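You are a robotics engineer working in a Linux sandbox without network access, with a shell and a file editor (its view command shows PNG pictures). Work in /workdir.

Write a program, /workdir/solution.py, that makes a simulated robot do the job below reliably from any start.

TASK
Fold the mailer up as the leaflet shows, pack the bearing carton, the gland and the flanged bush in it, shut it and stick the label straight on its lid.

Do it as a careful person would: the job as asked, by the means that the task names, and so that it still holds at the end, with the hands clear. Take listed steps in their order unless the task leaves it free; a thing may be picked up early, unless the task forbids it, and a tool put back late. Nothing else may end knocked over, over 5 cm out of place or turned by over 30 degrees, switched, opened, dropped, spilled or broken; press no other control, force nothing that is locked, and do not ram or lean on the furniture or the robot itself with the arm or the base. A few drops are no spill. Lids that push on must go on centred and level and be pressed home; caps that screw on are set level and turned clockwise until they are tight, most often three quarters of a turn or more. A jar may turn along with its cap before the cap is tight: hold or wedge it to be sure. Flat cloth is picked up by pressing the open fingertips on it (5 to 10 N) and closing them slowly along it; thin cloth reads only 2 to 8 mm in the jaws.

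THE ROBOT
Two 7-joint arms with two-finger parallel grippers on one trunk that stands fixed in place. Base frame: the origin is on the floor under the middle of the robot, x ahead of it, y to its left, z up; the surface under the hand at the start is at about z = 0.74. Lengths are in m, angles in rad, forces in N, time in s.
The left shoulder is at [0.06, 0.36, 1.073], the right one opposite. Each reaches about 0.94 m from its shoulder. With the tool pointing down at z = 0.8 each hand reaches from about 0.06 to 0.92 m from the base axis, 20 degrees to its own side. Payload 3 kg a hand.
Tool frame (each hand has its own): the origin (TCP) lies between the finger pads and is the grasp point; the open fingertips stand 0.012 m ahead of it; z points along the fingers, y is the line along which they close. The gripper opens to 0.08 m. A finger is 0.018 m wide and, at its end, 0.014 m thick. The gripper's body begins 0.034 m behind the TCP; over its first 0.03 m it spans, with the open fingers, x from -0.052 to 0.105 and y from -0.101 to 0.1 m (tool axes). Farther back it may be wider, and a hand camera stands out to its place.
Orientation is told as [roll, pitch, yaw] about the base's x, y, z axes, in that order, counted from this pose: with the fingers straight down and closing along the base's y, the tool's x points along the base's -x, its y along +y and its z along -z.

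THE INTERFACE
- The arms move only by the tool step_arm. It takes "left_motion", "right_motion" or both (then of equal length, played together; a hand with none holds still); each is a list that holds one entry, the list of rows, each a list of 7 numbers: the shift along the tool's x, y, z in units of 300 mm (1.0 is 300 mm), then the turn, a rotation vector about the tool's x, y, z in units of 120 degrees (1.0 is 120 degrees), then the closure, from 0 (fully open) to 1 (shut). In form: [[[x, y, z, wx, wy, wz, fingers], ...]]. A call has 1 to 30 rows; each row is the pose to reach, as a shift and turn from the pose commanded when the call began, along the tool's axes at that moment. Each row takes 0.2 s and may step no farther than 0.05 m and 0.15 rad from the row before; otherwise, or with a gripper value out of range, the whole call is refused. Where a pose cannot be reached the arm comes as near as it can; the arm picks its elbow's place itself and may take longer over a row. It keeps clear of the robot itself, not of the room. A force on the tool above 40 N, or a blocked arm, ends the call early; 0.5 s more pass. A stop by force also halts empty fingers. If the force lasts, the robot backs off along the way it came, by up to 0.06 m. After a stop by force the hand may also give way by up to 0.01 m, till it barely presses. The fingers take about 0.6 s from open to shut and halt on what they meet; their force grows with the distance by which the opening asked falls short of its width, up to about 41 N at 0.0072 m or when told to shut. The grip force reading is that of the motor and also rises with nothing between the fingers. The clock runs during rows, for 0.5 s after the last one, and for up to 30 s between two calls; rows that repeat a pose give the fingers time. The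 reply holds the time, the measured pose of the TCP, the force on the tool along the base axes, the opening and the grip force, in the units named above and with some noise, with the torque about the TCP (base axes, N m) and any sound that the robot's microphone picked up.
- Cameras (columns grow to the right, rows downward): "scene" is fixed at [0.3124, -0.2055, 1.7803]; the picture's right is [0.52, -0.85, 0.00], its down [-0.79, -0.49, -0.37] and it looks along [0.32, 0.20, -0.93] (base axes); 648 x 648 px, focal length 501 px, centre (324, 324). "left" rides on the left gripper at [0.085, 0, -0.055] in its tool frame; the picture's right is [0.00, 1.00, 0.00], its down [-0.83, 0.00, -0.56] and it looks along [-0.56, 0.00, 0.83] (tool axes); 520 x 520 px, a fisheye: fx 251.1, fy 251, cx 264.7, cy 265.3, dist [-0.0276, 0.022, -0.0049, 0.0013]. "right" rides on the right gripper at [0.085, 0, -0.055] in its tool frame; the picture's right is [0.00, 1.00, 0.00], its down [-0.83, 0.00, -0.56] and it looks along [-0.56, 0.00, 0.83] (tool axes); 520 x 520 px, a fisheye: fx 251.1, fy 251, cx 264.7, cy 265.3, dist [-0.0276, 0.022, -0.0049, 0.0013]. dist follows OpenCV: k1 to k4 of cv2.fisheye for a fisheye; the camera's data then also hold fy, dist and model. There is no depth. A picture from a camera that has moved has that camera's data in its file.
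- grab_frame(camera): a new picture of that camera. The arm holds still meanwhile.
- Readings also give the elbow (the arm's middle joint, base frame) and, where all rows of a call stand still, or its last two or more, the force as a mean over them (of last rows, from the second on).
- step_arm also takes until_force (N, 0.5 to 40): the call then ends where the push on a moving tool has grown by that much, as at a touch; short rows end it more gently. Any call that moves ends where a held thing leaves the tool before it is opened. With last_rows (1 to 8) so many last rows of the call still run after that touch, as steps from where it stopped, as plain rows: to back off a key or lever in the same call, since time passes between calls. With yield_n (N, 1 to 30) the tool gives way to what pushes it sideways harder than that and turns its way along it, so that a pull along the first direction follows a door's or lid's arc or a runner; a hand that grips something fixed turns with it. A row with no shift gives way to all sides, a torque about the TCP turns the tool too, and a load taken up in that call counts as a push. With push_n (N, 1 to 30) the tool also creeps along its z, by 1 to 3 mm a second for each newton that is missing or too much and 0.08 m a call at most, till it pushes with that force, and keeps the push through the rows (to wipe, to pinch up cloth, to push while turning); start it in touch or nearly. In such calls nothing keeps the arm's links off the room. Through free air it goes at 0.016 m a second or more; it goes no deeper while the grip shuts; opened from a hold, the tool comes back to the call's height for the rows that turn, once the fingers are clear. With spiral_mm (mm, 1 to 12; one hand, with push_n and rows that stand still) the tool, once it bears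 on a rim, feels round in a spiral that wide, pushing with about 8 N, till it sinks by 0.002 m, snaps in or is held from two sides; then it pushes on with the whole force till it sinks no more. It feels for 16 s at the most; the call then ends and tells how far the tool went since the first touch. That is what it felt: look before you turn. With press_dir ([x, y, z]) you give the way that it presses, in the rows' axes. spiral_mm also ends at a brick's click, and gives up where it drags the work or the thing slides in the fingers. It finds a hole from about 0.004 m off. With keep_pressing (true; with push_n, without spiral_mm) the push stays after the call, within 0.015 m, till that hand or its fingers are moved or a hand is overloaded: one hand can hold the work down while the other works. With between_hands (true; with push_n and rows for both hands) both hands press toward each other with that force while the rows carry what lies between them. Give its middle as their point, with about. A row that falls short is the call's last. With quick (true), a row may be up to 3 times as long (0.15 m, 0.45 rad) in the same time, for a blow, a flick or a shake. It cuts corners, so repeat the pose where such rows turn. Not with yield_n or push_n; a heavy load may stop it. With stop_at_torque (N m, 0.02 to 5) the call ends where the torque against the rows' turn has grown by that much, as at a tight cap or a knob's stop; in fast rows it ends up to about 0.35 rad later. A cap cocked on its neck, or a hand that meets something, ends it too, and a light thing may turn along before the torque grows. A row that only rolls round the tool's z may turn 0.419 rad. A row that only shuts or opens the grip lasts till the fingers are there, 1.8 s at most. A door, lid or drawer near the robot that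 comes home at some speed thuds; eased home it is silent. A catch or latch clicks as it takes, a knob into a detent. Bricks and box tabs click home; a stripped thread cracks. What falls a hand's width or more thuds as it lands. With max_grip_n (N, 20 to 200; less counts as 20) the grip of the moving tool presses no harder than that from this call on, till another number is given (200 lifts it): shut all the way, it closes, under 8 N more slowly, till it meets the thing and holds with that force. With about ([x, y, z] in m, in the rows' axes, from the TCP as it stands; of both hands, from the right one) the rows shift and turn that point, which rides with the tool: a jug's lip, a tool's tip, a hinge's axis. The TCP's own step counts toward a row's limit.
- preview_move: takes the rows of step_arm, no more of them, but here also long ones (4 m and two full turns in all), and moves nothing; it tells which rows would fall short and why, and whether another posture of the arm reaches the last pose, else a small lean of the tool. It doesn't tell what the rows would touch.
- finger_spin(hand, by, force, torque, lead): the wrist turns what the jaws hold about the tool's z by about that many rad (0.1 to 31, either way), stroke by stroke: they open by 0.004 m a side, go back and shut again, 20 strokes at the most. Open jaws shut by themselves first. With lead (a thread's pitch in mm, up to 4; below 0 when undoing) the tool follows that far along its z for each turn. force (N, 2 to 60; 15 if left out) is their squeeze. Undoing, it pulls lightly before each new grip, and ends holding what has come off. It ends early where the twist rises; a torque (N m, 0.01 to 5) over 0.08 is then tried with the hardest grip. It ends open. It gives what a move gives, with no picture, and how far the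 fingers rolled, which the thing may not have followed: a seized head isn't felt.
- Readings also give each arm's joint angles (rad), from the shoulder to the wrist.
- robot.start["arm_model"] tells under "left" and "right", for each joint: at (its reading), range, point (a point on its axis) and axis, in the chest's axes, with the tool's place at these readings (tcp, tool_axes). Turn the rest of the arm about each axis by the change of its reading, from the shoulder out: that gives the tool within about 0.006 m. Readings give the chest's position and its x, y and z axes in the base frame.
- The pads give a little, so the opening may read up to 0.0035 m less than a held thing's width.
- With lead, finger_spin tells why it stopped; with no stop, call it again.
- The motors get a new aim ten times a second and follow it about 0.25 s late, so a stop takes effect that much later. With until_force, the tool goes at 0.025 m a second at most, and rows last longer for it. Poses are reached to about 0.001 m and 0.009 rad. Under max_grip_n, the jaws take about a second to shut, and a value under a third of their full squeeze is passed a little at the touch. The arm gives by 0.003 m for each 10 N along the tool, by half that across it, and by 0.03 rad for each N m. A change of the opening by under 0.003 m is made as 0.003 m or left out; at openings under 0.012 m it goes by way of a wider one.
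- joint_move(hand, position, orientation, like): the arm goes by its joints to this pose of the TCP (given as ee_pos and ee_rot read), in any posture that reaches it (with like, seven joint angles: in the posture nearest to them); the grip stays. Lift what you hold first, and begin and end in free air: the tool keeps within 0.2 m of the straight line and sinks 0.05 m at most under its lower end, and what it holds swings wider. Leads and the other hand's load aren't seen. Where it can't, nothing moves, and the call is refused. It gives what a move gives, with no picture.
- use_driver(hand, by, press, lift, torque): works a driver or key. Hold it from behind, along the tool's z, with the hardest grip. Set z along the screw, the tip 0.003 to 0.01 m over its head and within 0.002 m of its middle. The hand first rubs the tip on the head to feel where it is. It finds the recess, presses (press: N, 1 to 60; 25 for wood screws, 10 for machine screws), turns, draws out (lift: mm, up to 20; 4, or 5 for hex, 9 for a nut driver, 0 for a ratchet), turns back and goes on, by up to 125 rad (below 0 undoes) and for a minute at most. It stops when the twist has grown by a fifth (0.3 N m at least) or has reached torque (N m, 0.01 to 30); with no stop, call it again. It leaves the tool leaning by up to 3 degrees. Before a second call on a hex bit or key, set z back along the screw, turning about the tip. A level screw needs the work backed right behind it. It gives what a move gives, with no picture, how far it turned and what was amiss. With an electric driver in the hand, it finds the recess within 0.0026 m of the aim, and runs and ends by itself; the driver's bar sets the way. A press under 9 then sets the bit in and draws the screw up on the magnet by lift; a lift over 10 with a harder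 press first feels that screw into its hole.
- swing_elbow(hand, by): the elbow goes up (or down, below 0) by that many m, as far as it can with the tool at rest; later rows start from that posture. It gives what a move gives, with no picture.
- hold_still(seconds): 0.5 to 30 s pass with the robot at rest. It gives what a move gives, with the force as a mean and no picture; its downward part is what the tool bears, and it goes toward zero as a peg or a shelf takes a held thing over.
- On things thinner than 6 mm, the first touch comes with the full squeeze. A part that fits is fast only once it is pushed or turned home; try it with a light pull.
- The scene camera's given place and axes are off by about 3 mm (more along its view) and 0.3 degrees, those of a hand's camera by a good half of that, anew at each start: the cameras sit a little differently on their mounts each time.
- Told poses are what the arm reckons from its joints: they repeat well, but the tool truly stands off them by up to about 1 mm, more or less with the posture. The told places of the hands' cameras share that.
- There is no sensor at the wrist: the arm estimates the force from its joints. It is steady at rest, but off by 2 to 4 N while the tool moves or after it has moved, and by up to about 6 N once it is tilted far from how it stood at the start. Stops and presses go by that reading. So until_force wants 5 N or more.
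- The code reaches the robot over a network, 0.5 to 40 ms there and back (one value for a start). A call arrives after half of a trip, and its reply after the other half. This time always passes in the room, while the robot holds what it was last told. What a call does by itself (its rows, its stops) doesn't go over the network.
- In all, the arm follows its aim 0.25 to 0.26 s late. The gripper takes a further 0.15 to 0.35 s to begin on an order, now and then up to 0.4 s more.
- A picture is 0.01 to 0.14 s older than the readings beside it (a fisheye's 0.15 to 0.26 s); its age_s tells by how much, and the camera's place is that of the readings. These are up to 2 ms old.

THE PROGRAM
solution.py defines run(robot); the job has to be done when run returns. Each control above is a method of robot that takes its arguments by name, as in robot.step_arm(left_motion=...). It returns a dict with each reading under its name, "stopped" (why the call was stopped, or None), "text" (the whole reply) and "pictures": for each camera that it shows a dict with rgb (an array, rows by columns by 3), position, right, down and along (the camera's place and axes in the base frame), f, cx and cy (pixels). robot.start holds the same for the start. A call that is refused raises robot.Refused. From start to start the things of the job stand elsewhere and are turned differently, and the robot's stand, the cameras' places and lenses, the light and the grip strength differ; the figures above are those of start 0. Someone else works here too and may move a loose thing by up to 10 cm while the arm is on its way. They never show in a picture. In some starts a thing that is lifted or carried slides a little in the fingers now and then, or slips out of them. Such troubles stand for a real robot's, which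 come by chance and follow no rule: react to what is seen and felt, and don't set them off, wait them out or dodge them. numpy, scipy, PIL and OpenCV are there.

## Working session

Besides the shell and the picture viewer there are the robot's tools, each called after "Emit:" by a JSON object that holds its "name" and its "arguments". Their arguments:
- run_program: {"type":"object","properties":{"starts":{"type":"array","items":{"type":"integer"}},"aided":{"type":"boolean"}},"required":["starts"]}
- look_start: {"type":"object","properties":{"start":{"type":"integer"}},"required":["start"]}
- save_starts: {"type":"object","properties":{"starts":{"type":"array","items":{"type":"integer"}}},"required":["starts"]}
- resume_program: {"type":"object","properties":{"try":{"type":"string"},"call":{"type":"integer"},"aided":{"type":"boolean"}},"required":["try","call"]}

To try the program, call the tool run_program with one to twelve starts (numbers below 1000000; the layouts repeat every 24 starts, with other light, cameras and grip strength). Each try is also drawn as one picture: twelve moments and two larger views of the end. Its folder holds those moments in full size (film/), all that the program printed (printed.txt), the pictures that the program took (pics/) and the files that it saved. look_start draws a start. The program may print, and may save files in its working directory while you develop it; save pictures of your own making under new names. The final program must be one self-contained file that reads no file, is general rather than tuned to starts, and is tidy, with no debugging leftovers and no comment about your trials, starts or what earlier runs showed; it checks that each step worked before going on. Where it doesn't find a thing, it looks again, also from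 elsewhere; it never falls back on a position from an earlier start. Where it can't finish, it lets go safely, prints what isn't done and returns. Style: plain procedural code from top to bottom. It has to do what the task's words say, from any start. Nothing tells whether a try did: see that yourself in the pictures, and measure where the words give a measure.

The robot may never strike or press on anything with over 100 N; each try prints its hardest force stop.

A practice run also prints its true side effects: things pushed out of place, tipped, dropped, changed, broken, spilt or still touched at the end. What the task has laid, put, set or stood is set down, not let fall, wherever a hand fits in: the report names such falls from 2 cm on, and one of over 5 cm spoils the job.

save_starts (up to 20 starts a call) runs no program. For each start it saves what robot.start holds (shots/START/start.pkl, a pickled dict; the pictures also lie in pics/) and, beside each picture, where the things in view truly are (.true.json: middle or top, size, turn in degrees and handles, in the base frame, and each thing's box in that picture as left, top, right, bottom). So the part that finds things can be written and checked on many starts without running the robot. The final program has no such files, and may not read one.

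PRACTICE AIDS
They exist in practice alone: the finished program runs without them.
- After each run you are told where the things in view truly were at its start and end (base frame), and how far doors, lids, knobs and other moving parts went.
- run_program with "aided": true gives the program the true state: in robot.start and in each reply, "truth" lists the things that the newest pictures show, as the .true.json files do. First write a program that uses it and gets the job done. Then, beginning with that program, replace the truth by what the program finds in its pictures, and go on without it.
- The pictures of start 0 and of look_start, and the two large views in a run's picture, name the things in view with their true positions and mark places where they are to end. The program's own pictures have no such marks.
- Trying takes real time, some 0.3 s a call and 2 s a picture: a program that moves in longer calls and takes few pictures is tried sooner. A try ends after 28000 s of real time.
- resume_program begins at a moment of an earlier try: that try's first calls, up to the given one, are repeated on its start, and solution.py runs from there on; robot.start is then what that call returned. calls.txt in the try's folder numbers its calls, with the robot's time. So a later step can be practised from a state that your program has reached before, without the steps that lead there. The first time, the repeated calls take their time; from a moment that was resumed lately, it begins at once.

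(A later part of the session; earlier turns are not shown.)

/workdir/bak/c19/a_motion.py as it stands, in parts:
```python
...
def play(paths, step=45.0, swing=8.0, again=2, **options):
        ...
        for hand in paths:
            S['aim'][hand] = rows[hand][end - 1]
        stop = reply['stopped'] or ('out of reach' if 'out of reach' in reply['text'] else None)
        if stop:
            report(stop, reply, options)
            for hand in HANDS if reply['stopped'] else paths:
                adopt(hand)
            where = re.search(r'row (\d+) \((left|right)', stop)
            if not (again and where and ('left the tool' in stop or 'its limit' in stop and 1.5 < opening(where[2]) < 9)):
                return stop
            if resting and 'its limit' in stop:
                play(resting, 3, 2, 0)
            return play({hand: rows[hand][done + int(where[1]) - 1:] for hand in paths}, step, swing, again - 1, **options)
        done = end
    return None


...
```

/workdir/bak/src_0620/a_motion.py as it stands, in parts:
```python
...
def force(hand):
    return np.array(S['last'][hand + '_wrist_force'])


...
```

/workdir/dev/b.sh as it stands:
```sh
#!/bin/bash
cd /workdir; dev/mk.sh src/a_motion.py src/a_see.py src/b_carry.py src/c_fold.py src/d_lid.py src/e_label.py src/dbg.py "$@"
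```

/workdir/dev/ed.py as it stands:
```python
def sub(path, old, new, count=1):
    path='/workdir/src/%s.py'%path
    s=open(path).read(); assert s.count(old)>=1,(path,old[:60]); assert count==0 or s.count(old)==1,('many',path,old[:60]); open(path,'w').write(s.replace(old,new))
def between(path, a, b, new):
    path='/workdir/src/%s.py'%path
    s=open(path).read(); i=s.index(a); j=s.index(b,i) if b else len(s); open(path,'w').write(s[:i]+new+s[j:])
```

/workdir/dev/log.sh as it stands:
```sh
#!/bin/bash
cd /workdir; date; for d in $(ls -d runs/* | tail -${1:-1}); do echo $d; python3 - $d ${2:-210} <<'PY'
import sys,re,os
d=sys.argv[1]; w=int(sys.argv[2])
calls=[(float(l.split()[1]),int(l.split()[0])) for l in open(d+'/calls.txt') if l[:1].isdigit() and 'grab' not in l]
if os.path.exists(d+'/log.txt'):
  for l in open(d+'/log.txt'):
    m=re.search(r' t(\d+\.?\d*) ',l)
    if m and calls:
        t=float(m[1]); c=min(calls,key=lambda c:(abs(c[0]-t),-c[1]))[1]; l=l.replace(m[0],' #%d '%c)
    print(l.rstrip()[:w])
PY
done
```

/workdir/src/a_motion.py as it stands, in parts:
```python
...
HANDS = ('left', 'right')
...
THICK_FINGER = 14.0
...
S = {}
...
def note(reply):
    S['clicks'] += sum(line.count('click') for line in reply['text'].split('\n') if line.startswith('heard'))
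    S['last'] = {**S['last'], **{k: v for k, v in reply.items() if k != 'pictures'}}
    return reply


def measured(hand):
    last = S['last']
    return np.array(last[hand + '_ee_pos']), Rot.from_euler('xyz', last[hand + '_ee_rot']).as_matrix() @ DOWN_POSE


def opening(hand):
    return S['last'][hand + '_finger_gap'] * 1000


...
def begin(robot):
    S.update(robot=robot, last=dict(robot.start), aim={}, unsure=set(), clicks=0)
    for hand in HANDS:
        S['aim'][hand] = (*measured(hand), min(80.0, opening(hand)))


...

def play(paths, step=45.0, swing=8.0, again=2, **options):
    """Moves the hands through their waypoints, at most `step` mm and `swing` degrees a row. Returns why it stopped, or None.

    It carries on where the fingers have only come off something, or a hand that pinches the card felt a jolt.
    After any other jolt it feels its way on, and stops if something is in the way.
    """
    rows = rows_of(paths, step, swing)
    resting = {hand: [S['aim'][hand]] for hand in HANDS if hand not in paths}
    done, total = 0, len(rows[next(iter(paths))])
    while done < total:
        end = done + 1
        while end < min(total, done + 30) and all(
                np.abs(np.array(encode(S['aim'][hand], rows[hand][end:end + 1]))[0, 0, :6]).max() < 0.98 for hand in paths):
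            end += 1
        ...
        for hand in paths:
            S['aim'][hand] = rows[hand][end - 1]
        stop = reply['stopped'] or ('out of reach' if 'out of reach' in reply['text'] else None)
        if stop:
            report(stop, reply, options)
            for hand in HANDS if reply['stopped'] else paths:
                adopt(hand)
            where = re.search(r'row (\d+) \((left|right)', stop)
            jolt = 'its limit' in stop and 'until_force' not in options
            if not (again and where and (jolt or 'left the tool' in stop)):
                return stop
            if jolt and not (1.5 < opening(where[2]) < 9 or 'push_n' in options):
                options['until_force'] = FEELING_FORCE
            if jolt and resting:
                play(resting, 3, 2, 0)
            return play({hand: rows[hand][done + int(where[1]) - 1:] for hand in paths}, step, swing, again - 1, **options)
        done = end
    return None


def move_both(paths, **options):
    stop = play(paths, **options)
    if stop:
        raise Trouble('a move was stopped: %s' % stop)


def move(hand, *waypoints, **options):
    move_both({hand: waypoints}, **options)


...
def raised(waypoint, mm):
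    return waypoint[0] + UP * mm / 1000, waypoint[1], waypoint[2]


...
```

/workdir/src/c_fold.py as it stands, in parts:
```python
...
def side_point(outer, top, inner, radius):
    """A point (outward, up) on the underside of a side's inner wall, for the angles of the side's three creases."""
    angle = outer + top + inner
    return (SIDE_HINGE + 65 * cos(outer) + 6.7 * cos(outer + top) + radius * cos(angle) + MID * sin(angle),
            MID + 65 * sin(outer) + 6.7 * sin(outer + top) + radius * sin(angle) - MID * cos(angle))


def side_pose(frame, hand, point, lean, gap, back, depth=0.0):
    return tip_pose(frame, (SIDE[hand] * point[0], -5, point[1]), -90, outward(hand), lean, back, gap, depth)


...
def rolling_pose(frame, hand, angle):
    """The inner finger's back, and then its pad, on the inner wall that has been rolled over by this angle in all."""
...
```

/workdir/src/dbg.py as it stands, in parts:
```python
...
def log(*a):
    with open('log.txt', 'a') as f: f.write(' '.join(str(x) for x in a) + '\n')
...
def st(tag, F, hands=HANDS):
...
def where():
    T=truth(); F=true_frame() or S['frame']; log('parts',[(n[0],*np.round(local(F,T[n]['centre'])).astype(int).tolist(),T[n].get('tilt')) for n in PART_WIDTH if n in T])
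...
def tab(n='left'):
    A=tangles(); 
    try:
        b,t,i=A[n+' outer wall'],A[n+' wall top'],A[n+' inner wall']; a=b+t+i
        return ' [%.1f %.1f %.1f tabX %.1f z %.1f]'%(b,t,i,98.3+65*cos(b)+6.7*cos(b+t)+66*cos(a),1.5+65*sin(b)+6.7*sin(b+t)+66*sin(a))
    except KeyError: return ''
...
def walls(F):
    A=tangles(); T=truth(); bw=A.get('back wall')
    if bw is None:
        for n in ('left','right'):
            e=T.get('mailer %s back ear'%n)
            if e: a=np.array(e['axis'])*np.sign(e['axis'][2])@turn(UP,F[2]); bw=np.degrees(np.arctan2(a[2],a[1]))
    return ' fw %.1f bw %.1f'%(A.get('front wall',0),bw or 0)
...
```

```bash
cd /workdir; cp bak/c19/a_motion.py src/a_motion.py; cat > /tmp/e.py <<'E'
import sys; sys.path.insert(0,'dev')
from ed import *
sub('a_motion','''    It carries on where the fingers have only come off something, or a hand that pinches the card felt a jolt.
''','''    It carries on where the fingers have only come off something, or a hand that pinches the card felt a jolt.
    With `feeling` (N) it also goes on after any other jolt, slowly, and stops if something resists with that force.
''')
sub('a_motion',"def play(paths, step=45.0, swing=8.0, again=2, **options):","def play(paths, step=45.0, swing=8.0, again=2, feeling=0, **options):")
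sub('a_motion','''            if not (again and where and ('left the tool' in stop or 'its limit' in stop and 1.5 < opening(where[2]) < 9)):
                return stop
            if resting and 'its limit' in stop:
                play(resting, 3, 2, 0)
            return play({hand: rows[hand][done + int(where[1]) - 1:] for hand in paths}, step, swing, again - 1, **options)
''','''            jolt = 'its limit' in stop
            if not (again and where and (jolt or 'left the tool' in stop)):
                return stop
            if jolt and not 1.5 < opening(where[2]) < 9:
                if not feeling or 'until_force' in options or 'push_n' in options:
                    return stop
                options['until_force'] = feeling
            if jolt and resting:
                play(resting, 3, 2, 0)
            return play({hand: rows[hand][done + int(where[1]) - 1:] for hand in paths}, step, swing, again - 1, feeling, **options)
''')
sub('a_motion','''    stop = play(paths, **options)
    if stop:
        raise''','''    stop = play(paths, feeling=20, **options)
    if stop:
        raise''')
E
python3 /tmp/e.py; cat > src/t1.py <<'E'
SHOW=('lfe','lbe')
from scipy.optimize import least_squares
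class Jolting:
    "cuts chosen calls short and reports them as force stops"
    def __init__(s,robot,plan): s.r=robot; s.plan=plan; s.n=0; s.start=robot.start; s.Refused=robot.Refused
    def __getattr__(s,k): return getattr(s.r,k)
    def step_arm(s,**kw):
        s.n+=1
        if s.n in s.plan:
            row=s.plan[s.n]; h='left' if 'left_motion' in kw else 'right'
            for k in kw:
                if k.endswith('_motion'): kw[k]=[kw[k][0][:row-1]]
            r=s.r.step_arm(**kw); r['stopped']='stopped in row %d (%s hand): the force on the tool passed its limit at 40 N'%(row,h); return r
        r=s.r.step_arm(**kw); log(' call',s.n,{k:(len(v[0]) if k.endswith('_motion') else v) for k,v in kw.items()},r['time'],r['stopped']); return r
def quick(name,cams=('left',)):
    for c in cams: Image.fromarray(note(S['robot'].grab_frame(camera=c))['pictures'][c]['rgb']).save('q_%s_%s.png'%(name,c))
def run(robot):
    robot=Jolting(robot,{1:11,4:5})
    begin(robot); S.update(mount={h:np.zeros(6) for h in HANDS},parts={}); hand='left'
    def res(f):
        p,R,_=side_pose(f,'left',(218,80),20,40,20+THICK_FINGER); q,Q=measured('left')
        return np.r_[(p-q)*1000, 5*np.degrees(Rot.from_matrix(R.T@Q).as_rotvec())]
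    frame=S['frame']=tuple(least_squares(res,(0.49,0.08,-90)).x)
    S['aim']['left']=(*S['aim']['left'][:2],40); S['aim']['right']=(*S['aim']['right'][:2],8); quick('a',('left','scene'))
    def upright(outer):
        return raised(side_pose(frame, hand, side_point(outer, 4, 4, 61), 15, 40, 20 + THICK_FINGER), -20)
    move(hand, *[upright(outer) for outer in (45, 55, 65, 75, 85, 90)], step=12); quick('b'); st('up'+tab()+walls(frame), frame)
    move(hand, *[rolling_pose(frame, hand, angle) for angle in (110, 125, 140, 160, 170)], step=8); st('a170' + tab(hand) + walls(frame), frame)
    move(hand, *[rolling_pose(frame, hand, angle) for angle in (180, 190, 200, 215, 230, 240, 247)], step=7, max_grip_n=40, until_force=20); st('247' + tab(hand) + walls(frame), frame)
    for paths in ({h:[(None,None,None)]*2 for h in HANDS},{'left':[(None,None,None)]*2},{h:[raised(S['aim'][h],1)] for h in HANDS},{'right':[raised(S['aim']['right'],-14)]}):
        try: log('ok',play(paths,until_force=20)); st('x',frame)
        except robot.Refused as e: log('refused',e)
E
dev/b.sh src/t1.py
```

```text
(no output)
```

Emit:
{"name": "resume_program", "arguments": {"try": "178_start265", "call": 181, "aided": true}}

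```text
start 265: the program ran to its end; ended at 344 s after 14 calls; force stops 0; side effects: sp box left side is still touched; sp box left inner is still touched; sp box right back ear is still touched; picture: runs/181_start265/film.png
truly, at the start (base frame, m): mailer middle [0.579, -0.236, 0.741], turned -8.0 degrees; bearing carton middle [0.45, 0.166, 0.748], turned -34.0 degrees; mailer inside top [0.58, -0.232, 0.743], turned -8.0 degrees; gland middle [0.652, 0.284, 0.748], turned 131.0 degrees; flanged bush middle [0.396, 0.071, 0.749], turned 149.0 degrees; label middle [0.435, -0.415, 0.815], turned -119.0 degrees; mailer front wall middle [0.567, -0.326, 0.741], turned to 0.0 degrees (shut 90.0, open 0.0); mailer tuck flap middle [0.617, 0.029, 0.741], turned to -0.0 degrees (shut 90.0, open 0.0); label feeder middle [0.473, -0.436, 0.777], turned -119.0 degrees; mailer left lid wing middle [0.495, -0.04, 0.741], turned to 0.0 degrees (shut 90.0, open 0.0); mailer left front ear middle [0.447, -0.308, 0.741], turned to -0.0 degrees (shut 90.0, open 0.0); mailer lid middle [0.605, -0.056, 0.741], turned to -0.0 degrees (shut 90.0, open 0.0); mailer right front ear middle [0.687, -0.342, 0.741], turned to -0.0 degrees (shut 90.0, open 0.0); mailer left outer wall middle [0.45, -0.218, 0.741], turned to -0.0 degrees (shut 90.0, open 0.0); mailer right outer wall middle [0.709, -0.254, 0.741], turned to -0.0 degrees (shut 90.0, open 0.0); mailer back wall middle [0.592, -0.145, 0.741], turned to -0.0 degrees (shut 90.0, open 0.0)
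truly, at the end (base frame, m): mailer middle [0.487, 0.092, 0.742], turned -89.0 degrees; bearing carton middle [0.58, 0.42, 0.748], turned 5.0 degrees; gland middle [0.659, 0.341, 0.748], turned 148.0 degrees; label middle [0.435, -0.415, 0.815], turned -119.0 degrees; mailer left inner wall middle [0.485, 0.17, 0.777], turned to 58.5 degrees (shut 90.0, open 0.0); mailer left outer wall middle [0.484, 0.191, 0.774], turned to 89.2 degrees (shut 90.0, open 0.0); mailer left front ear middle [0.449, 0.186, 0.775], turned to 89.4 degrees (shut 90.0, open 0.0); mailer right front ear middle [0.454, -0.007, 0.775], turned to 82.4 degrees (shut 90.0, open 0.0); mailer left wall top middle [0.484, 0.188, 0.806], turned to 96.5 degrees (shut 90.0, open 0.0); mailer front wall middle [0.425, 0.09, 0.774], turned to 85.7 degrees (shut 90.0, open 0.0); mailer right outer wall middle [0.49, -0.039, 0.742], turned to 0.2 degrees (shut 90.0, open 0.0); mailer right back ear middle [0.524, -0.001, 0.775], turned to 91.6 degrees (shut 90.0, open 0.0); mailer back wall middle [0.548, 0.094, 0.774], turned to 85.6 degrees (shut 90.0, open 0.0); mailer right wall top middle [0.491, -0.075, 0.742], turned to 0.8 degrees (shut 90.0, open 0.0); mailer left lid wing middle [0.554, 0.205, 0.864], turned to -1.3 degrees (shut 90.0, open 0.0); mailer right inner wall middle [0.492, -0.11, 0.742], turned to 0.3 degrees (shut 90.0, open 0.0)
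truly, parts that move: mailer front wall turns from 90 (shut) to 0 (open) degrees: 0 at the start, 0 to 88.1 on the way, 85.7 at the end; mailer tuck flap turns from 90 (shut) to 0 (open) degrees: -0 at the start, -0 to -0 on the way, -0 at the end; mailer left lid wing turns from 90 (shut) to 0 (open) degrees: 0 at the start, -1.3 to 0 on the way, -1.3 at the end; mailer left front ear turns from 90 (shut) to 0 (open) degrees: -0 at the start, -0 to 90.2 on the way, 89.4 at the end; mailer lid turns from 90 (shut) to 0 (open) degrees: -0 at the start, -0 to -0 on the way, -0 at the end; mailer right front ear turns from 90 (shut) to 0 (open) degrees: -0 at the start, -0 to 88.1 on the way, 82.4 at the end; mailer left outer wall turns from 90 (shut) to 0 (open) degrees: -0 at the start, -0 to 90.4 on the way, 89.2 at the end; mailer right outer wall turns from 90 (shut) to 0 (open) degrees: -0 at the start, -0 to 0.7 on the way, 0.2 at the end
```

```bash
cd /workdir; dev/log.sh 1 200 | tail -50
```

```text
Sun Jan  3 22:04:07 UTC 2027
runs/181_start265
STOP stopped in row 11 (left hand): the force on the tool passed its limit at 40 N [] [[2.028, -0.363, -1.911, 2.651, -0.258, 0.344, 0.351], [0.3, 0.539, 0.41, 2.339, -0.173, 0.236, -0.763]]
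 call 2 {'right_motion': 1} 331.3 None
 call 3 {'left_motion': 2, 'until_force': 20} 332.7 None
up [89.7 5.8 5.3 tabX 85.6 z 138.0] fw 88.0 bw 91.1 #186 L(-126.7 -5.1 115.9) F(0 -0 -2) g39.8 R(77.6 -57.5 35.1) F(3 -2 15) g7.7 M(1.6 0.5 -0.1) lbe=90 lfe=90
STOP stopped in row 5 (left hand): the force on the tool passed its limit at 40 N [] [[2.3, -0.414, -2.124, 2.615, -0.325, 0.274, 0.452], [0.3, 0.539, 0.408, 2.339, -0.173, 0.236, -0.763]]
 call 5 {'right_motion': 1} 334.9 None
 call 6 {'left_motion': 5, 'until_force': 20} 336.7 None
a170 [90.4 70.7 8.0 tabX 26.7 z 81.1] fw 88.0 bw 91.1 #190 L(-97.8 -4.3 79.7) F(0 1 3) g39.8 R(77.4 -57.4 35.2) F(3 -1 12) g7.8 M(1.6 0.6 -0.2) lbe=90 lfe=90
 call 7 {'left_motion': 10, 'max_grip_n': 40, 'until_force': 20} 340.0 None
247 [90.3 99.4 59.9 tabX 68.3 z 3.5] fw 88.0 bw 91.2 #191 L(-87.0 -5.1 36.1) F(4 1 2) g31.6 R(77.4 -57.4 35.2) F(2 -1 12) g7.8 M(1.6 0.6 -0.1) lbe=90 lfe=90
 call 8 {'left_motion': 2, 'right_motion': 2, 'until_force': 20} 340.9 None
ok None
x #192 L(-87.0 -5.1 36.1) F(4 1 2) g31.6 R(77.4 -57.4 35.2) F(2 -1 12) g7.8 M(1.6 0.6 -0.1) lbe=90 lfe=90
 call 9 {'left_motion': 2, 'until_force': 20} 341.8 None
ok None
x #193 L(-87.0 -5.2 36.1) F(4 1 2) g31.5 R(77.4 -57.4 35.2) F(2 -1 12) g7.8 M(1.5 0.6 -0.1) lbe=90 lfe=90
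 call 10 {'left_motion': 1, 'right_motion': 1, 'until_force': 20} 342.5 None
ok None
x #194 L(-87.5 -5.5 36.7) F(3 -1 2) g31.5 R(77.3 -57.6 35.3) F(3 -1 10) g7.7 M(1.3 0.6 -0.1) lbe=90 lfe=90
 call 11 {'right_motion': 1, 'until_force': 20} 343.6 stopped in row 1 (right hand): the force on the tool changed by as much as was asked; the commanded pose now lies on the row's line, as far along 
ok stopped in row 1 (right hand): the force on the tool changed by as much as was asked; the commanded pose now lies on the row's line, as far along as the tool got
x #195 L(-87.8 -5.0 36.4) F(0 -1 0) g31.6 R(77.1 -57.0 35.5) F(1 -2 3) g7.7 M(-3.1 2.2 0.7) lbe=89 lfe=89
```

```bash
cd /workdir; cp src/*.py bak/c19/; python3 dev/strip.py; cp solution.py bak/c19/solution_v5.py; diff solution.py bak/c19/solution_v4.py; grep -n -i "truth\|open(\|pickle\|debug\|trial\|start [0-9]\|log(" solution.py | head
```

```text
undefined set()
unused set()
semicolons []
1603 lines; longest 163
137c137
< def play(paths, step=45.0, swing=8.0, again=2, feeling=0, **options):
---
> def play(paths, step=45.0, swing=8.0, again=2, **options):
141d140
<     With `feeling` (N) it also goes on after any other jolt, slowly, and stops if something resists with that force.
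160,161c159
<             jolt = 'its limit' in stop
<             if not (again and where and (jolt or 'left the tool' in stop)):
---
>             if not (again and where and ('left the tool' in stop or 'its limit' in stop and 1.5 < opening(where[2]) < 9)):
163,167c161
<             if jolt and not 1.5 < opening(where[2]) < 9:
<                 if not feeling or 'until_force' in options or 'push_n' in options:
<                     return stop
<                 options['until_force'] = feeling
<             if jolt and resting:
---
>             if resting and 'its limit' in stop:
169c163
<             return play({hand: rows[hand][done + int(where[1]) - 1:] for hand in paths}, step, swing, again - 1, feeling, **options)
---
>             return play({hand: rows[hand][done + int(where[1]) - 1:] for hand in paths}, step, swing, again - 1, **options)
175c169
<     stop = play(paths, feeling=20, **options)
---
>     stop = play(paths, **options)
```

Emit:
{"name": "run_program", "arguments": {"starts": [274,275,276,277,278,279,280,282,283,285,286,289]}}

```text
start 274: the program ran to its end; ended at 767 s after 421 calls; force stops 0; side effects: none; picture: runs/182_start274/film.png
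truly, at the start (base frame, m): mailer middle [0.598, 0.052, 0.741], turned 69.0 degrees; bearing carton middle [0.684, 0.399, 0.748], turned 124.0 degrees; mailer inside top [0.595, 0.053, 0.743], turned 69.0 degrees; gland middle [0.498, 0.497, 0.748], turned 115.0 degrees; flanged bush middle [0.555, 0.431, 0.749], turned 17.0 degrees; label middle [0.514, -0.318, 0.815], turned -64.0 degrees; mailer left lid wing middle [0.389, 0.012, 0.741], turned to 0.0 degrees (shut 90.0, open 0.0); mailer left back ear middle [0.471, -0.03, 0.741], turned to 0.0 degrees (shut 90.0, open 0.0); mailer right lid wing middle [0.467, 0.22, 0.741], turned to 0.0 degrees (shut 90.0, open 0.0); mailer left outer wall middle [0.552, -0.071, 0.741], turned to -0.0 degrees (shut 90.0, open 0.0); mailer left wall top middle [0.54, -0.104, 0.741], turned to 0.0 degrees (shut 90.0, open 0.0); mailer lid middle [0.428, 0.116, 0.741], turned to -0.0 degrees (shut 90.0, open 0.0); mailer left inner wall middle [0.527, -0.137, 0.741], turned to 0.0 degrees (shut 90.0, open 0.0); mailer back wall middle [0.512, 0.084, 0.741], turned to -0.0 degrees (shut 90.0, open 0.0); mailer tuck flap middle [0.348, 0.146, 0.741], turned to -0.0 degrees (shut 90.0, open 0.0); mailer right back ear middle [0.557, 0.197, 0.741], turned to 0.0 degrees (shut 90.0, open 0.0)
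truly, at the end (base frame, m): label middle [0.529, 0.142, 0.806], turned -89.0 degrees; label feeder middle [0.552, -0.299, 0.777], turned -64.0 degrees; mailer left wall top middle [0.529, 0.242, 0.807], turned to 88.2 degrees (shut 90.0, open 0.0); mailer left outer wall middle [0.529, 0.245, 0.774], turned to 89.6 degrees (shut 90.0, open 0.0); mailer left lid wing middle [0.531, 0.234, 0.78], turned to 90.5 degrees (shut 90.0, open 0.0); mailer left inner wall middle [0.529, 0.238, 0.775], turned to 91.2 degrees (shut 90.0, open 0.0); mailer lid middle [0.531, 0.147, 0.804], turned to 91.5 degrees (shut 90.0, open 0.0); mailer front wall middle [0.471, 0.146, 0.774], turned to 89.4 degrees (shut 90.0, open 0.0); mailer tuck flap middle [0.474, 0.146, 0.773], turned to 88.1 degrees (shut 90.0, open 0.0); mailer back wall middle [0.589, 0.148, 0.774], turned to 90.8 degrees (shut 90.0, open 0.0); mailer right wall top middle [0.532, 0.052, 0.807], turned to 88.1 degrees (shut 90.0, open 0.0); mailer right inner wall middle [0.532, 0.055, 0.775], turned to 91.2 degrees (shut 90.0, open 0.0); mailer right outer wall middle [0.532, 0.048, 0.774], turned to 89.6 degrees (shut 90.0, open 0.0)
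truly, parts that move: mailer left lid wing turns from 90 (shut) to 0 (open) degrees: 0 at the start, 0 to 172 on the way, 90.5 at the end; mailer left back ear turns from 90 (shut) to 0 (open) degrees: 0 at the start, 0 to 172 on the way, 89.5 at the end; mailer right lid wing turns from 90 (shut) to 0 (open) degrees: 0 at the start, 0 to 172 on the way, 103.2 at the end; mailer left outer wall turns from 90 (shut) to 0 (open) degrees: -0 at the start, -0 to 90.4 on the way, 89.6 at the end; mailer left wall top turns from 90 (shut) to 0 (open) degrees: 0 at the start, 0 to 99.2 on the way, 88.2 at the end; mailer lid turns from 90 (shut) to 0 (open) degrees: -0 at the start, -2.4 to 91.5 on the way, 91.5 at the end; mailer left inner wall turns from 90 (shut) to 0 (open) degrees: 0 at the start, 0 to 108.6 on the way, 91.2 at the end; mailer back wall turns from 90 (shut) to 0 (open) degrees: -0 at the start, -0 to 91.2 on the way, 90.8 at the end
The mailer is folded, packed, shut and labelled.

start 275: the program ran to its end; ended at 688 s after 382 calls; force stops 0; side effects: none; picture: runs/182_start275/film.png
truly, at the start (base frame, m): mailer middle [0.63, 0.079, 0.741], turned -158.0 degrees; bearing carton middle [0.641, 0.389, 0.748], turned 103.0 degrees; mailer inside top [0.631, 0.076, 0.743], turned -158.0 degrees; gland middle [0.74, 0.455, 0.748], turned -9.0 degrees; flanged bush middle [0.472, 0.231, 0.749], turned -69.0 degrees; label middle [0.754, -0.337, 0.815], turned -115.0 degrees; mailer front wall middle [0.596, 0.164, 0.741], turned to 0.0 degrees (shut 90.0, open 0.0); mailer right front ear middle [0.484, 0.118, 0.741], turned to -0.0 degrees (shut 90.0, open 0.0); mailer left front ear middle [0.709, 0.208,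 0.741], turned to -0.0 degrees (shut 90.0, open 0.0); mailer right lid wing middle [0.594, -0.131, 0.741], turned to 0.0 degrees (shut 90.0, open 0.0); mailer lid middle [0.697, -0.089, 0.741], turned to -0.0 degrees (shut 90.0, open 0.0); mailer tuck flap middle [0.729, -0.169, 0.741], turned to -0.0 degrees (shut 90.0, open 0.0); mailer right back ear middle [0.551, -0.049, 0.741], turned to 0.0 degrees (shut 90.0, open 0.0); mailer back wall middle [0.664, -0.006, 0.741], turned to -0.0 degrees (shut 90.0, open 0.0); mailer left lid wing middle [0.801, -0.048, 0.741], turned to 0.0 degrees (shut 90.0, open 0.0); label feeder middle [0.793, -0.355, 0.777], turned -115.0 degrees
truly, at the end (base frame, m): label middle [0.526, 0.091, 0.806], turned -90.0 degrees; mailer left wall top middle [0.525, 0.189, 0.807], turned to 89.2 degrees (shut 90.0, open 0.0); mailer left outer wall middle [0.525, 0.192, 0.774], turned to 89.6 degrees (shut 90.0, open 0.0); mailer left lid wing middle [0.526, 0.18, 0.78], turned to 91.8 degrees (shut 90.0, open 0.0); mailer lid middle [0.526, 0.094, 0.804], turned to 91.5 degrees (shut 90.0, open 0.0); label feeder middle [0.793, -0.355, 0.777], turned -115.0 degrees; mailer front wall middle [0.466, 0.094, 0.774], turned to 89.4 degrees (shut 90.0, open 0.0); mailer tuck flap middle [0.469, 0.094, 0.773], turned to 88.1 degrees (shut 90.0, open 0.0); mailer back wall middle [0.584, 0.094, 0.774], turned to 90.8 degrees (shut 90.0, open 0.0)
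truly, parts that move: mailer front wall turns from 90 (shut) to 0 (open) degrees: 0 at the start, 0 to 141 on the way, 89.4 at the end; mailer right front ear turns from 90 (shut) to 0 (open) degrees: -0 at the start, -12.2 to 168.3 on the way, 89.5 at the end; mailer left front ear turns from 90 (shut) to 0 (open) degrees: -0 at the start, -0.9 to 169.4 on the way, 89.5 at the end; mailer right lid wing turns from 90 (shut) to 0 (open) degrees: 0 at the start, 0 to 172 on the way, 103.2 at the end; mailer lid turns from 90 (shut) to 0 (open) degrees: -0 at the start, -2.4 to 91.5 on the way, 91.5 at the end; mailer tuck flap turns from 90 (shut) to 0 (open) degrees: -0 at the start, -0 to 114.7 on the way, 88.1 at the end; mailer right back ear turns from 90 (shut) to 0 (open) degrees: 0 at the start, 0 to 172 on the way, 89.5 at the end; mailer back wall turns from 90 (shut) to 0 (open) degrees: -0 at the start, -0 to 92.2 on the way, 90.8 at the end
The mailer is folded, packed, shut and labelled.

start 276: the program ran to its end; ended at 790 s after 443 calls; force stops 0; side effects: none; picture: runs/182_start276/film.png
truly, at the start (base frame, m): mailer middle [0.598, -0.088, 0.741], turned 118.0 degrees; bearing carton middle [0.499, 0.232, 0.748], turned -119.0 degrees; mailer inside top [0.595, -0.09, 0.743], turned 118.0 degrees; gland middle [0.769, 0.194, 0.748], turned 0.0 degrees; flanged bush middle [0.595, 0.238, 0.749], turned 178.0 degrees; label middle [0.578, -0.388, 0.815], turned -89.0 degrees; mailer left back ear middle [0.576, -0.238, 0.741], turned to 0.0 degrees (shut 90.0, open 0.0); mailer left lid wing middle [0.491, -0.272, 0.741], turned to 0.0 degrees (shut 90.0, open 0.0); mailer back wall middle [0.518, -0.132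, 0.741], turned to -0.0 degrees (shut 90.0, open 0.0); mailer lid middle [0.439, -0.174, 0.741], turned to -0.0 degrees (shut 90.0, open 0.0); mailer left outer wall middle [0.66, -0.204, 0.741], turned to -0.0 degrees (shut 90.0, open 0.0); mailer left wall top middle [0.677, -0.235, 0.741], turned to 0.0 degrees (shut 90.0, open 0.0); label feeder middle [0.621, -0.387, 0.777], turned -89.0 degrees; mailer left inner wall middle [0.694, -0.266, 0.741], turned to 0.0 degrees (shut 90.0, open 0.0); mailer tuck flap middle [0.363, -0.215, 0.741], turned to -0.0 degrees (shut 90.0, open 0.0); mailer right back ear middle [0.461, -0.024, 0.741], turned to 0.0 degrees (shut 90.0, open 0.0)
truly, at the end (base frame, m): label middle [0.523, 0.088, 0.806], turned -90.0 degrees; label feeder middle [0.621, -0.387, 0.777], turned -89.0 degrees; mailer left wall top middle [0.522, 0.186, 0.807], turned to 88.4 degrees (shut 90.0, open 0.0); mailer left outer wall middle [0.522, 0.189, 0.774], turned to 89.6 degrees (shut 90.0, open 0.0); mailer left inner wall middle [0.522, 0.182, 0.775], turned to 90.9 degrees (shut 90.0, open 0.0); mailer left lid wing middle [0.523, 0.177, 0.78], turned to 90.6 degrees (shut 90.0, open 0.0); mailer lid middle [0.523, 0.091, 0.804], turned to 91.5 degrees (shut 90.0, open 0.0); mailer front wall middle [0.463, 0.09, 0.774], turned to 89.4 degrees (shut 90.0, open 0.0); mailer tuck flap middle [0.467, 0.09, 0.773], turned to 88.1 degrees (shut 90.0, open 0.0); mailer back wall middle [0.581, 0.091, 0.774], turned to 90.8 degrees (shut 90.0, open 0.0)
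truly, parts that move: mailer left back ear turns from 90 (shut) to 0 (open) degrees: 0 at the start, 0 to 172 on the way, 89.5 at the end; mailer left lid wing turns from 90 (shut) to 0 (open) degrees: 0 at the start, 0 to 172 on the way, 90.6 at the end; mailer back wall turns from 90 (shut) to 0 (open) degrees: -0 at the start, -0 to 91.2 on the way, 90.8 at the end; mailer lid turns from 90 (shut) to 0 (open) degrees: -0 at the start, -2.6 to 91.5 on the way, 91.5 at the end; mailer left outer wall turns from 90 (shut) to 0 (open) degrees: -0 at the start, -0 to 90.4 on the way, 89.6 at the end; mailer left wall top turns from 90 (shut) to 0 (open) degrees: 0 at the start, 0 to 98.8 on the way, 88.4 at the end; mailer left inner wall turns from 90 (shut) to 0 (open) degrees: 0 at the start, 0 to 110.7 on the way, 90.9 at the end; mailer tuck flap turns from 90 (shut) to 0 (open) degrees: -0 at the start, -0 to 114.9 on the way, 88.1 at the end
The mailer is folded, packed, shut and labelled.

start 277: the program ran to its end; ended at 736 s after 416 calls; force stops 0; side effects: none; picture: runs/182_start277/film.png
truly, at the start (base frame, m): mailer middle [0.656, -0.03, 0.741], turned 103.0 degrees; bearing carton middle [0.675, 0.232, 0.748], turned -10.0 degrees; mailer inside top [0.652, -0.031, 0.743], turned 103.0 degrees; gland middle [0.362, 0.15, 0.748], turned -108.0 degrees; flanged bush middle [0.527, 0.195, 0.749], turned 92.0 degrees; label middle [0.59, -0.396, 0.815], turned -125.0 degrees; mailer right inner wall middle [0.61, 0.167, 0.741], turned to 0.0 degrees (shut 90.0, open 0.0); mailer right wall top middle [0.618, 0.133, 0.741], turned to 0.0 degrees (shut 90.0, open 0.0); mailer right outer wall middle [0.626, 0.098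, 0.741], turned to -0.0 degrees (shut 90.0, open 0.0); mailer right back ear middle [0.54, 0.068, 0.741], turned to 0.0 degrees (shut 90.0, open 0.0); mailer left lid wing middle [0.503, -0.179, 0.741], turned to 0.0 degrees (shut 90.0, open 0.0); mailer right front ear middle [0.716, 0.109, 0.741], turned to -0.0 degrees (shut 90.0, open 0.0); mailer left back ear middle [0.595, -0.168, 0.741], turned to 0.0 degrees (shut 90.0, open 0.0); mailer tuck flap middle [0.395, -0.09, 0.741], turned to -0.0 degrees (shut 90.0, open 0.0); mailer lid middle [0.479, -0.071, 0.741], turned to -0.0 degrees (shut 90.0, open 0.0); mailer right lid wing middle [0.453, 0.037, 0.741], turned to 0.0 degrees (shut 90.0, open 0.0)
truly, at the end (base frame, m): mailer middle [0.493, 0.092, 0.741], turned -89.0 degrees; label middle [0.494, 0.093, 0.806], turned -90.0 degrees; label feeder middle [0.625, -0.421, 0.777], turned -125.0 degrees; mailer left wall top middle [0.492, 0.187, 0.807], turned to 89.1 degrees (shut 90.0, open 0.0); mailer left outer wall middle [0.492, 0.191, 0.774], turned to 89.6 degrees (shut 90.0, open 0.0); mailer left inner wall middle [0.492, 0.183, 0.775], turned to 90.2 degrees (shut 90.0, open 0.0); mailer left lid wing middle [0.493, 0.178, 0.78], turned to 91.5 degrees (shut 90.0, open 0.0); mailer lid middle [0.493, 0.092, 0.804], turned to 91.5 degrees (shut 90.0, open 0.0); mailer front wall middle [0.433, 0.091, 0.774], turned to 89.3 degrees (shut 90.0, open 0.0); mailer tuck flap middle [0.436, 0.092, 0.773], turned to 88.1 degrees (shut 90.0, open 0.0); mailer back wall middle [0.551, 0.093, 0.774], turned to 90.8 degrees (shut 90.0, open 0.0)
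truly, parts that move: mailer right inner wall turns from 90 (shut) to 0 (open) degrees: 0 at the start, 0 to 107.9 on the way, 90.6 at the end; mailer right wall top turns from 90 (shut) to 0 (open) degrees: 0 at the start, 0 to 99 on the way, 88.8 at the end; mailer right outer wall turns from 90 (shut) to 0 (open) degrees: -0 at the start, -0 to 90.4 on the way, 89.6 at the end; mailer right back ear turns from 90 (shut) to 0 (open) degrees: 0 at the start, 0 to 172 on the way, 89.5 at the end; mailer left lid wing turns from 90 (shut) to 0 (open) degrees: 0 at the start, 0 to 172 on the way, 91.5 at the end; mailer right front ear turns from 90 (shut) to 0 (open) degrees: -0 at the start, -18.3 to 170.6 on the way, 89.5 at the end; mailer left back ear turns from 90 (shut) to 0 (open) degrees: 0 at the start, 0 to 172 on the way, 89.5 at the end; mailer tuck flap turns from 90 (shut) to 0 (open) degrees: -0 at the start, -0 to 114.8 on the way, 88.1 at the end
The mailer is folded, packed, shut and labelled.

start 278: the program ran to its end; ended at 711 s after 400 calls; force stops 0; side effects: none; picture: runs/182_start278/film.png
truly, at the start (base frame, m): mailer middle [0.391, -0.04, 0.741], turned -118.0 degrees; bearing carton middle [0.552, 0.185, 0.748], turned -77.0 degrees; mailer inside top [0.395, -0.041, 0.743], turned -118.0 degrees; gland middle [0.311, 0.123, 0.748], turned 106.0 degrees; flanged bush middle [0.355, 0.292, 0.749], turned -26.0 degrees; label middle [0.611, -0.402, 0.815], turned -122.0 degrees; label feeder middle [0.647, -0.425, 0.777], turned -122.0 degrees; mailer left inner wall middle [0.485, 0.139, 0.741], turned to 0.0 degrees (shut 90.0, open 0.0); mailer right lid wing middle [0.5, -0.223, 0.741], turned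 to 0.0 degrees (shut 90.0, open 0.0); mailer left wall top middle [0.469, 0.108, 0.741], turned to 0.0 degrees (shut 90.0, open 0.0); mailer tuck flap middle [0.628, -0.164, 0.741], turned to -0.0 degrees (shut 90.0, open 0.0); mailer left outer wall middle [0.452, 0.076, 0.741], turned to -0.0 degrees (shut 90.0, open 0.0); mailer lid middle [0.552, -0.124, 0.741], turned to -0.0 degrees (shut 90.0, open 0.0); mailer left back ear middle [0.527, 0.026, 0.741], turned to 0.0 degrees (shut 90.0, open 0.0); mailer right back ear middle [0.414, -0.189, 0.741], turned to 0.0 degrees (shut 90.0, open 0.0); mailer left front ear middle [0.368, 0.11, 0.741], turned to -0.0 degrees (shut 90.0, open 0.0)
truly, at the end (base frame, m): label middle [0.454, 0.094, 0.806], turned -90.0 degrees; label feeder middle [0.647, -0.425, 0.777], turned -122.0 degrees; mailer left wall top middle [0.454, 0.191, 0.807], turned to 88.4 degrees (shut 90.0, open 0.0); mailer left outer wall middle [0.454, 0.195, 0.774], turned to 89.6 degrees (shut 90.0, open 0.0); mailer left inner wall middle [0.454, 0.187, 0.775], turned to 91.0 degrees (shut 90.0, open 0.0); mailer left lid wing middle [0.455, 0.183, 0.78], turned to 91.0 degrees (shut 90.0, open 0.0); mailer lid middle [0.455, 0.096, 0.804], turned to 91.5 degrees (shut 90.0, open 0.0); mailer back wall middle [0.513, 0.096, 0.774], turned to 90.8 degrees (shut 90.0, open 0.0); mailer tuck flap middle [0.398, 0.096, 0.773], turned to 88.1 degrees (shut 90.0, open 0.0); mailer front wall middle [0.395, 0.096, 0.774], turned to 89.3 degrees (shut 90.0, open 0.0)
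truly, parts that move: mailer left inner wall turns from 90 (shut) to 0 (open) degrees: 0 at the start, 0 to 108.9 on the way, 91 at the end; mailer right lid wing turns from 90 (shut) to 0 (open) degrees: 0 at the start, 0 to 172 on the way, 103.2 at the end; mailer left wall top turns from 90 (shut) to 0 (open) degrees: 0 at the start, 0 to 99.1 on the way, 88.4 at the end; mailer tuck flap turns from 90 (shut) to 0 (open) degrees: -0 at the start, -0 to 116.2 on the way, 88.1 at the end; mailer left outer wall turns from 90 (shut) to 0 (open) degrees: -0 at the start, -0 to 90.4 on the way, 89.6 at the end; mailer lid turns from 90 (shut) to 0 (open) degrees: -0 at the start, -2.1 to 91.5 on the way, 91.5 at the end; mailer left back ear turns from 90 (shut) to 0 (open) degrees: 0 at the start, 0 to 172 on the way, 89.5 at the end; mailer right back ear turns from 90 (shut) to 0 (open) degrees: 0 at the start, 0 to 172 on the way, 89.5 at the end
The mailer is folded, packed, shut and labelled.

start 279: the program ran to its end; ended at 692 s after 397 calls; force stops 0; side effects: none; picture: runs/182_start279/film.png
truly, at the start (base frame, m): mailer middle [0.616, -0.158, 0.741], turned -120.0 degrees; bearing carton middle [0.627, 0.274, 0.748], turned -152.0 degrees; mailer inside top [0.619, -0.16, 0.743], turned -120.0 degrees; gland middle [0.492, 0.073, 0.748], turned -59.0 degrees; flanged bush middle [0.495, 0.246, 0.749], turned -118.0 degrees; label middle [0.556, -0.551, 0.815], turned -108.0 degrees; mailer right front ear middle [0.477, -0.219, 0.741], turned to -0.0 degrees (shut 90.0, open 0.0); mailer right wall top middle [0.533, -0.303, 0.741], turned to 0.0 degrees (shut 90.0, open 0.0); mailer right inner wall middle [0.515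, -0.334, 0.741], turned to 0.0 degrees (shut 90.0, open 0.0); mailer right outer wall middle [0.551, -0.272, 0.741], turned to -0.0 degrees (shut 90.0, open 0.0); mailer left front ear middle [0.598, -0.008, 0.741], turned to -0.0 degrees (shut 90.0, open 0.0); mailer right back ear middle [0.634, -0.308, 0.741], turned to 0.0 degrees (shut 90.0, open 0.0); mailer front wall middle [0.537, -0.113, 0.741], turned to 0.0 degrees (shut 90.0, open 0.0); mailer left inner wall middle [0.716, 0.017, 0.741], turned to 0.0 degrees (shut 90.0, open 0.0); mailer left wall top middle [0.699, -0.013, 0.741], turned to 0.0 degrees (shut 90.0, open 0.0); mailer left outer wall middle [0.681, -0.045, 0.741], turned to -0.0 degrees (shut 90.0, open 0.0)
truly, at the end (base frame, m): label middle [0.531, 0.088, 0.806], turned -91.0 degrees; label feeder middle [0.597, -0.564, 0.777], turned -108.0 degrees; mailer left wall top middle [0.53, 0.187, 0.807], turned to 89.7 degrees (shut 90.0, open 0.0); mailer left outer wall middle [0.53, 0.19, 0.774], turned to 89.6 degrees (shut 90.0, open 0.0); mailer left inner wall middle [0.53, 0.183, 0.775], turned to 89.7 degrees (shut 90.0, open 0.0); mailer left lid wing middle [0.531, 0.179, 0.78], turned to 90.4 degrees (shut 90.0, open 0.0); mailer lid middle [0.529, 0.092, 0.804], turned to 91.5 degrees (shut 90.0, open 0.0); mailer front wall middle [0.469, 0.093, 0.774], turned to 89.3 degrees (shut 90.0, open 0.0); mailer tuck flap middle [0.472, 0.093, 0.773], turned to 88.1 degrees (shut 90.0, open 0.0); mailer back wall middle [0.587, 0.091, 0.774], turned to 90.8 degrees (shut 90.0, open 0.0)
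truly, parts that move: mailer right front ear turns from 90 (shut) to 0 (open) degrees: -0 at the start, -14.5 to 167.9 on the way, 89.5 at the end; mailer right wall top turns from 90 (shut) to 0 (open) degrees: 0 at the start, 0 to 99.1 on the way, 88.8 at the end; mailer right inner wall turns from 90 (shut) to 0 (open) degrees: 0 at the start, 0 to 108.2 on the way, 90.6 at the end; mailer right outer wall turns from 90 (shut) to 0 (open) degrees: -0 at the start, -0 to 90.4 on the way, 89.6 at the end; mailer left front ear turns from 90 (shut) to 0 (open) degrees: -0 at the start, -1.4 to 169 on the way, 89.5 at the end; mailer right back ear turns from 90 (shut) to 0 (open) degrees: 0 at the start, 0 to 172 on the way, 89.5 at the end; mailer front wall turns from 90 (shut) to 0 (open) degrees: 0 at the start, 0 to 142.1 on the way, 89.3 at the end; mailer left inner wall turns from 90 (shut) to 0 (open) degrees: 0 at the start, 0 to 111 on the way, 89.7 at the end
The mailer is folded, packed, shut and labelled.

start 280: the program ran to its end; ended at 741 s after 420 calls; force stops 0; side effects: none; picture: runs/182_start280/film.png
truly, at the start (base frame, m): mailer middle [0.585, 0.023, 0.741], turned -166.0 degrees; bearing carton middle [0.529, 0.24, 0.748], turned -71.0 degrees; mailer inside top [0.586, 0.019, 0.743], turned -166.0 degrees; gland middle [0.585, 0.338, 0.748], turned 93.0 degrees; flanged bush middle [0.632, 0.193, 0.749], turned -24.0 degrees; label middle [0.664, -0.382, 0.815], turned -69.0 degrees; mailer front wall middle [0.563, 0.112, 0.741], turned to 0.0 degrees (shut 90.0, open 0.0); mailer right front ear middle [0.445, 0.081, 0.741], turned to -0.0 degrees (shut 90.0, open 0.0); mailer tuck flap middle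 [0.65, -0.237, 0.741], turned to -0.0 degrees (shut 90.0, open 0.0); mailer lid middle [0.629, -0.153, 0.741], turned to -0.0 degrees (shut 90.0, open 0.0); mailer left front ear middle [0.681, 0.14, 0.741], turned to -0.0 degrees (shut 90.0, open 0.0); label feeder middle [0.704, -0.366, 0.777], turned -69.0 degrees; mailer right lid wing middle [0.521, -0.18, 0.741], turned to 0.0 degrees (shut 90.0, open 0.0); mailer left lid wing middle [0.737, -0.127, 0.741], turned to 0.0 degrees (shut 90.0, open 0.0); mailer back wall middle [0.607, -0.066, 0.741], turned to -0.0 degrees (shut 90.0, open 0.0); mailer right back ear middle [0.489, -0.094, 0.741], turned to 0.0 degrees (shut 90.0, open 0.0)
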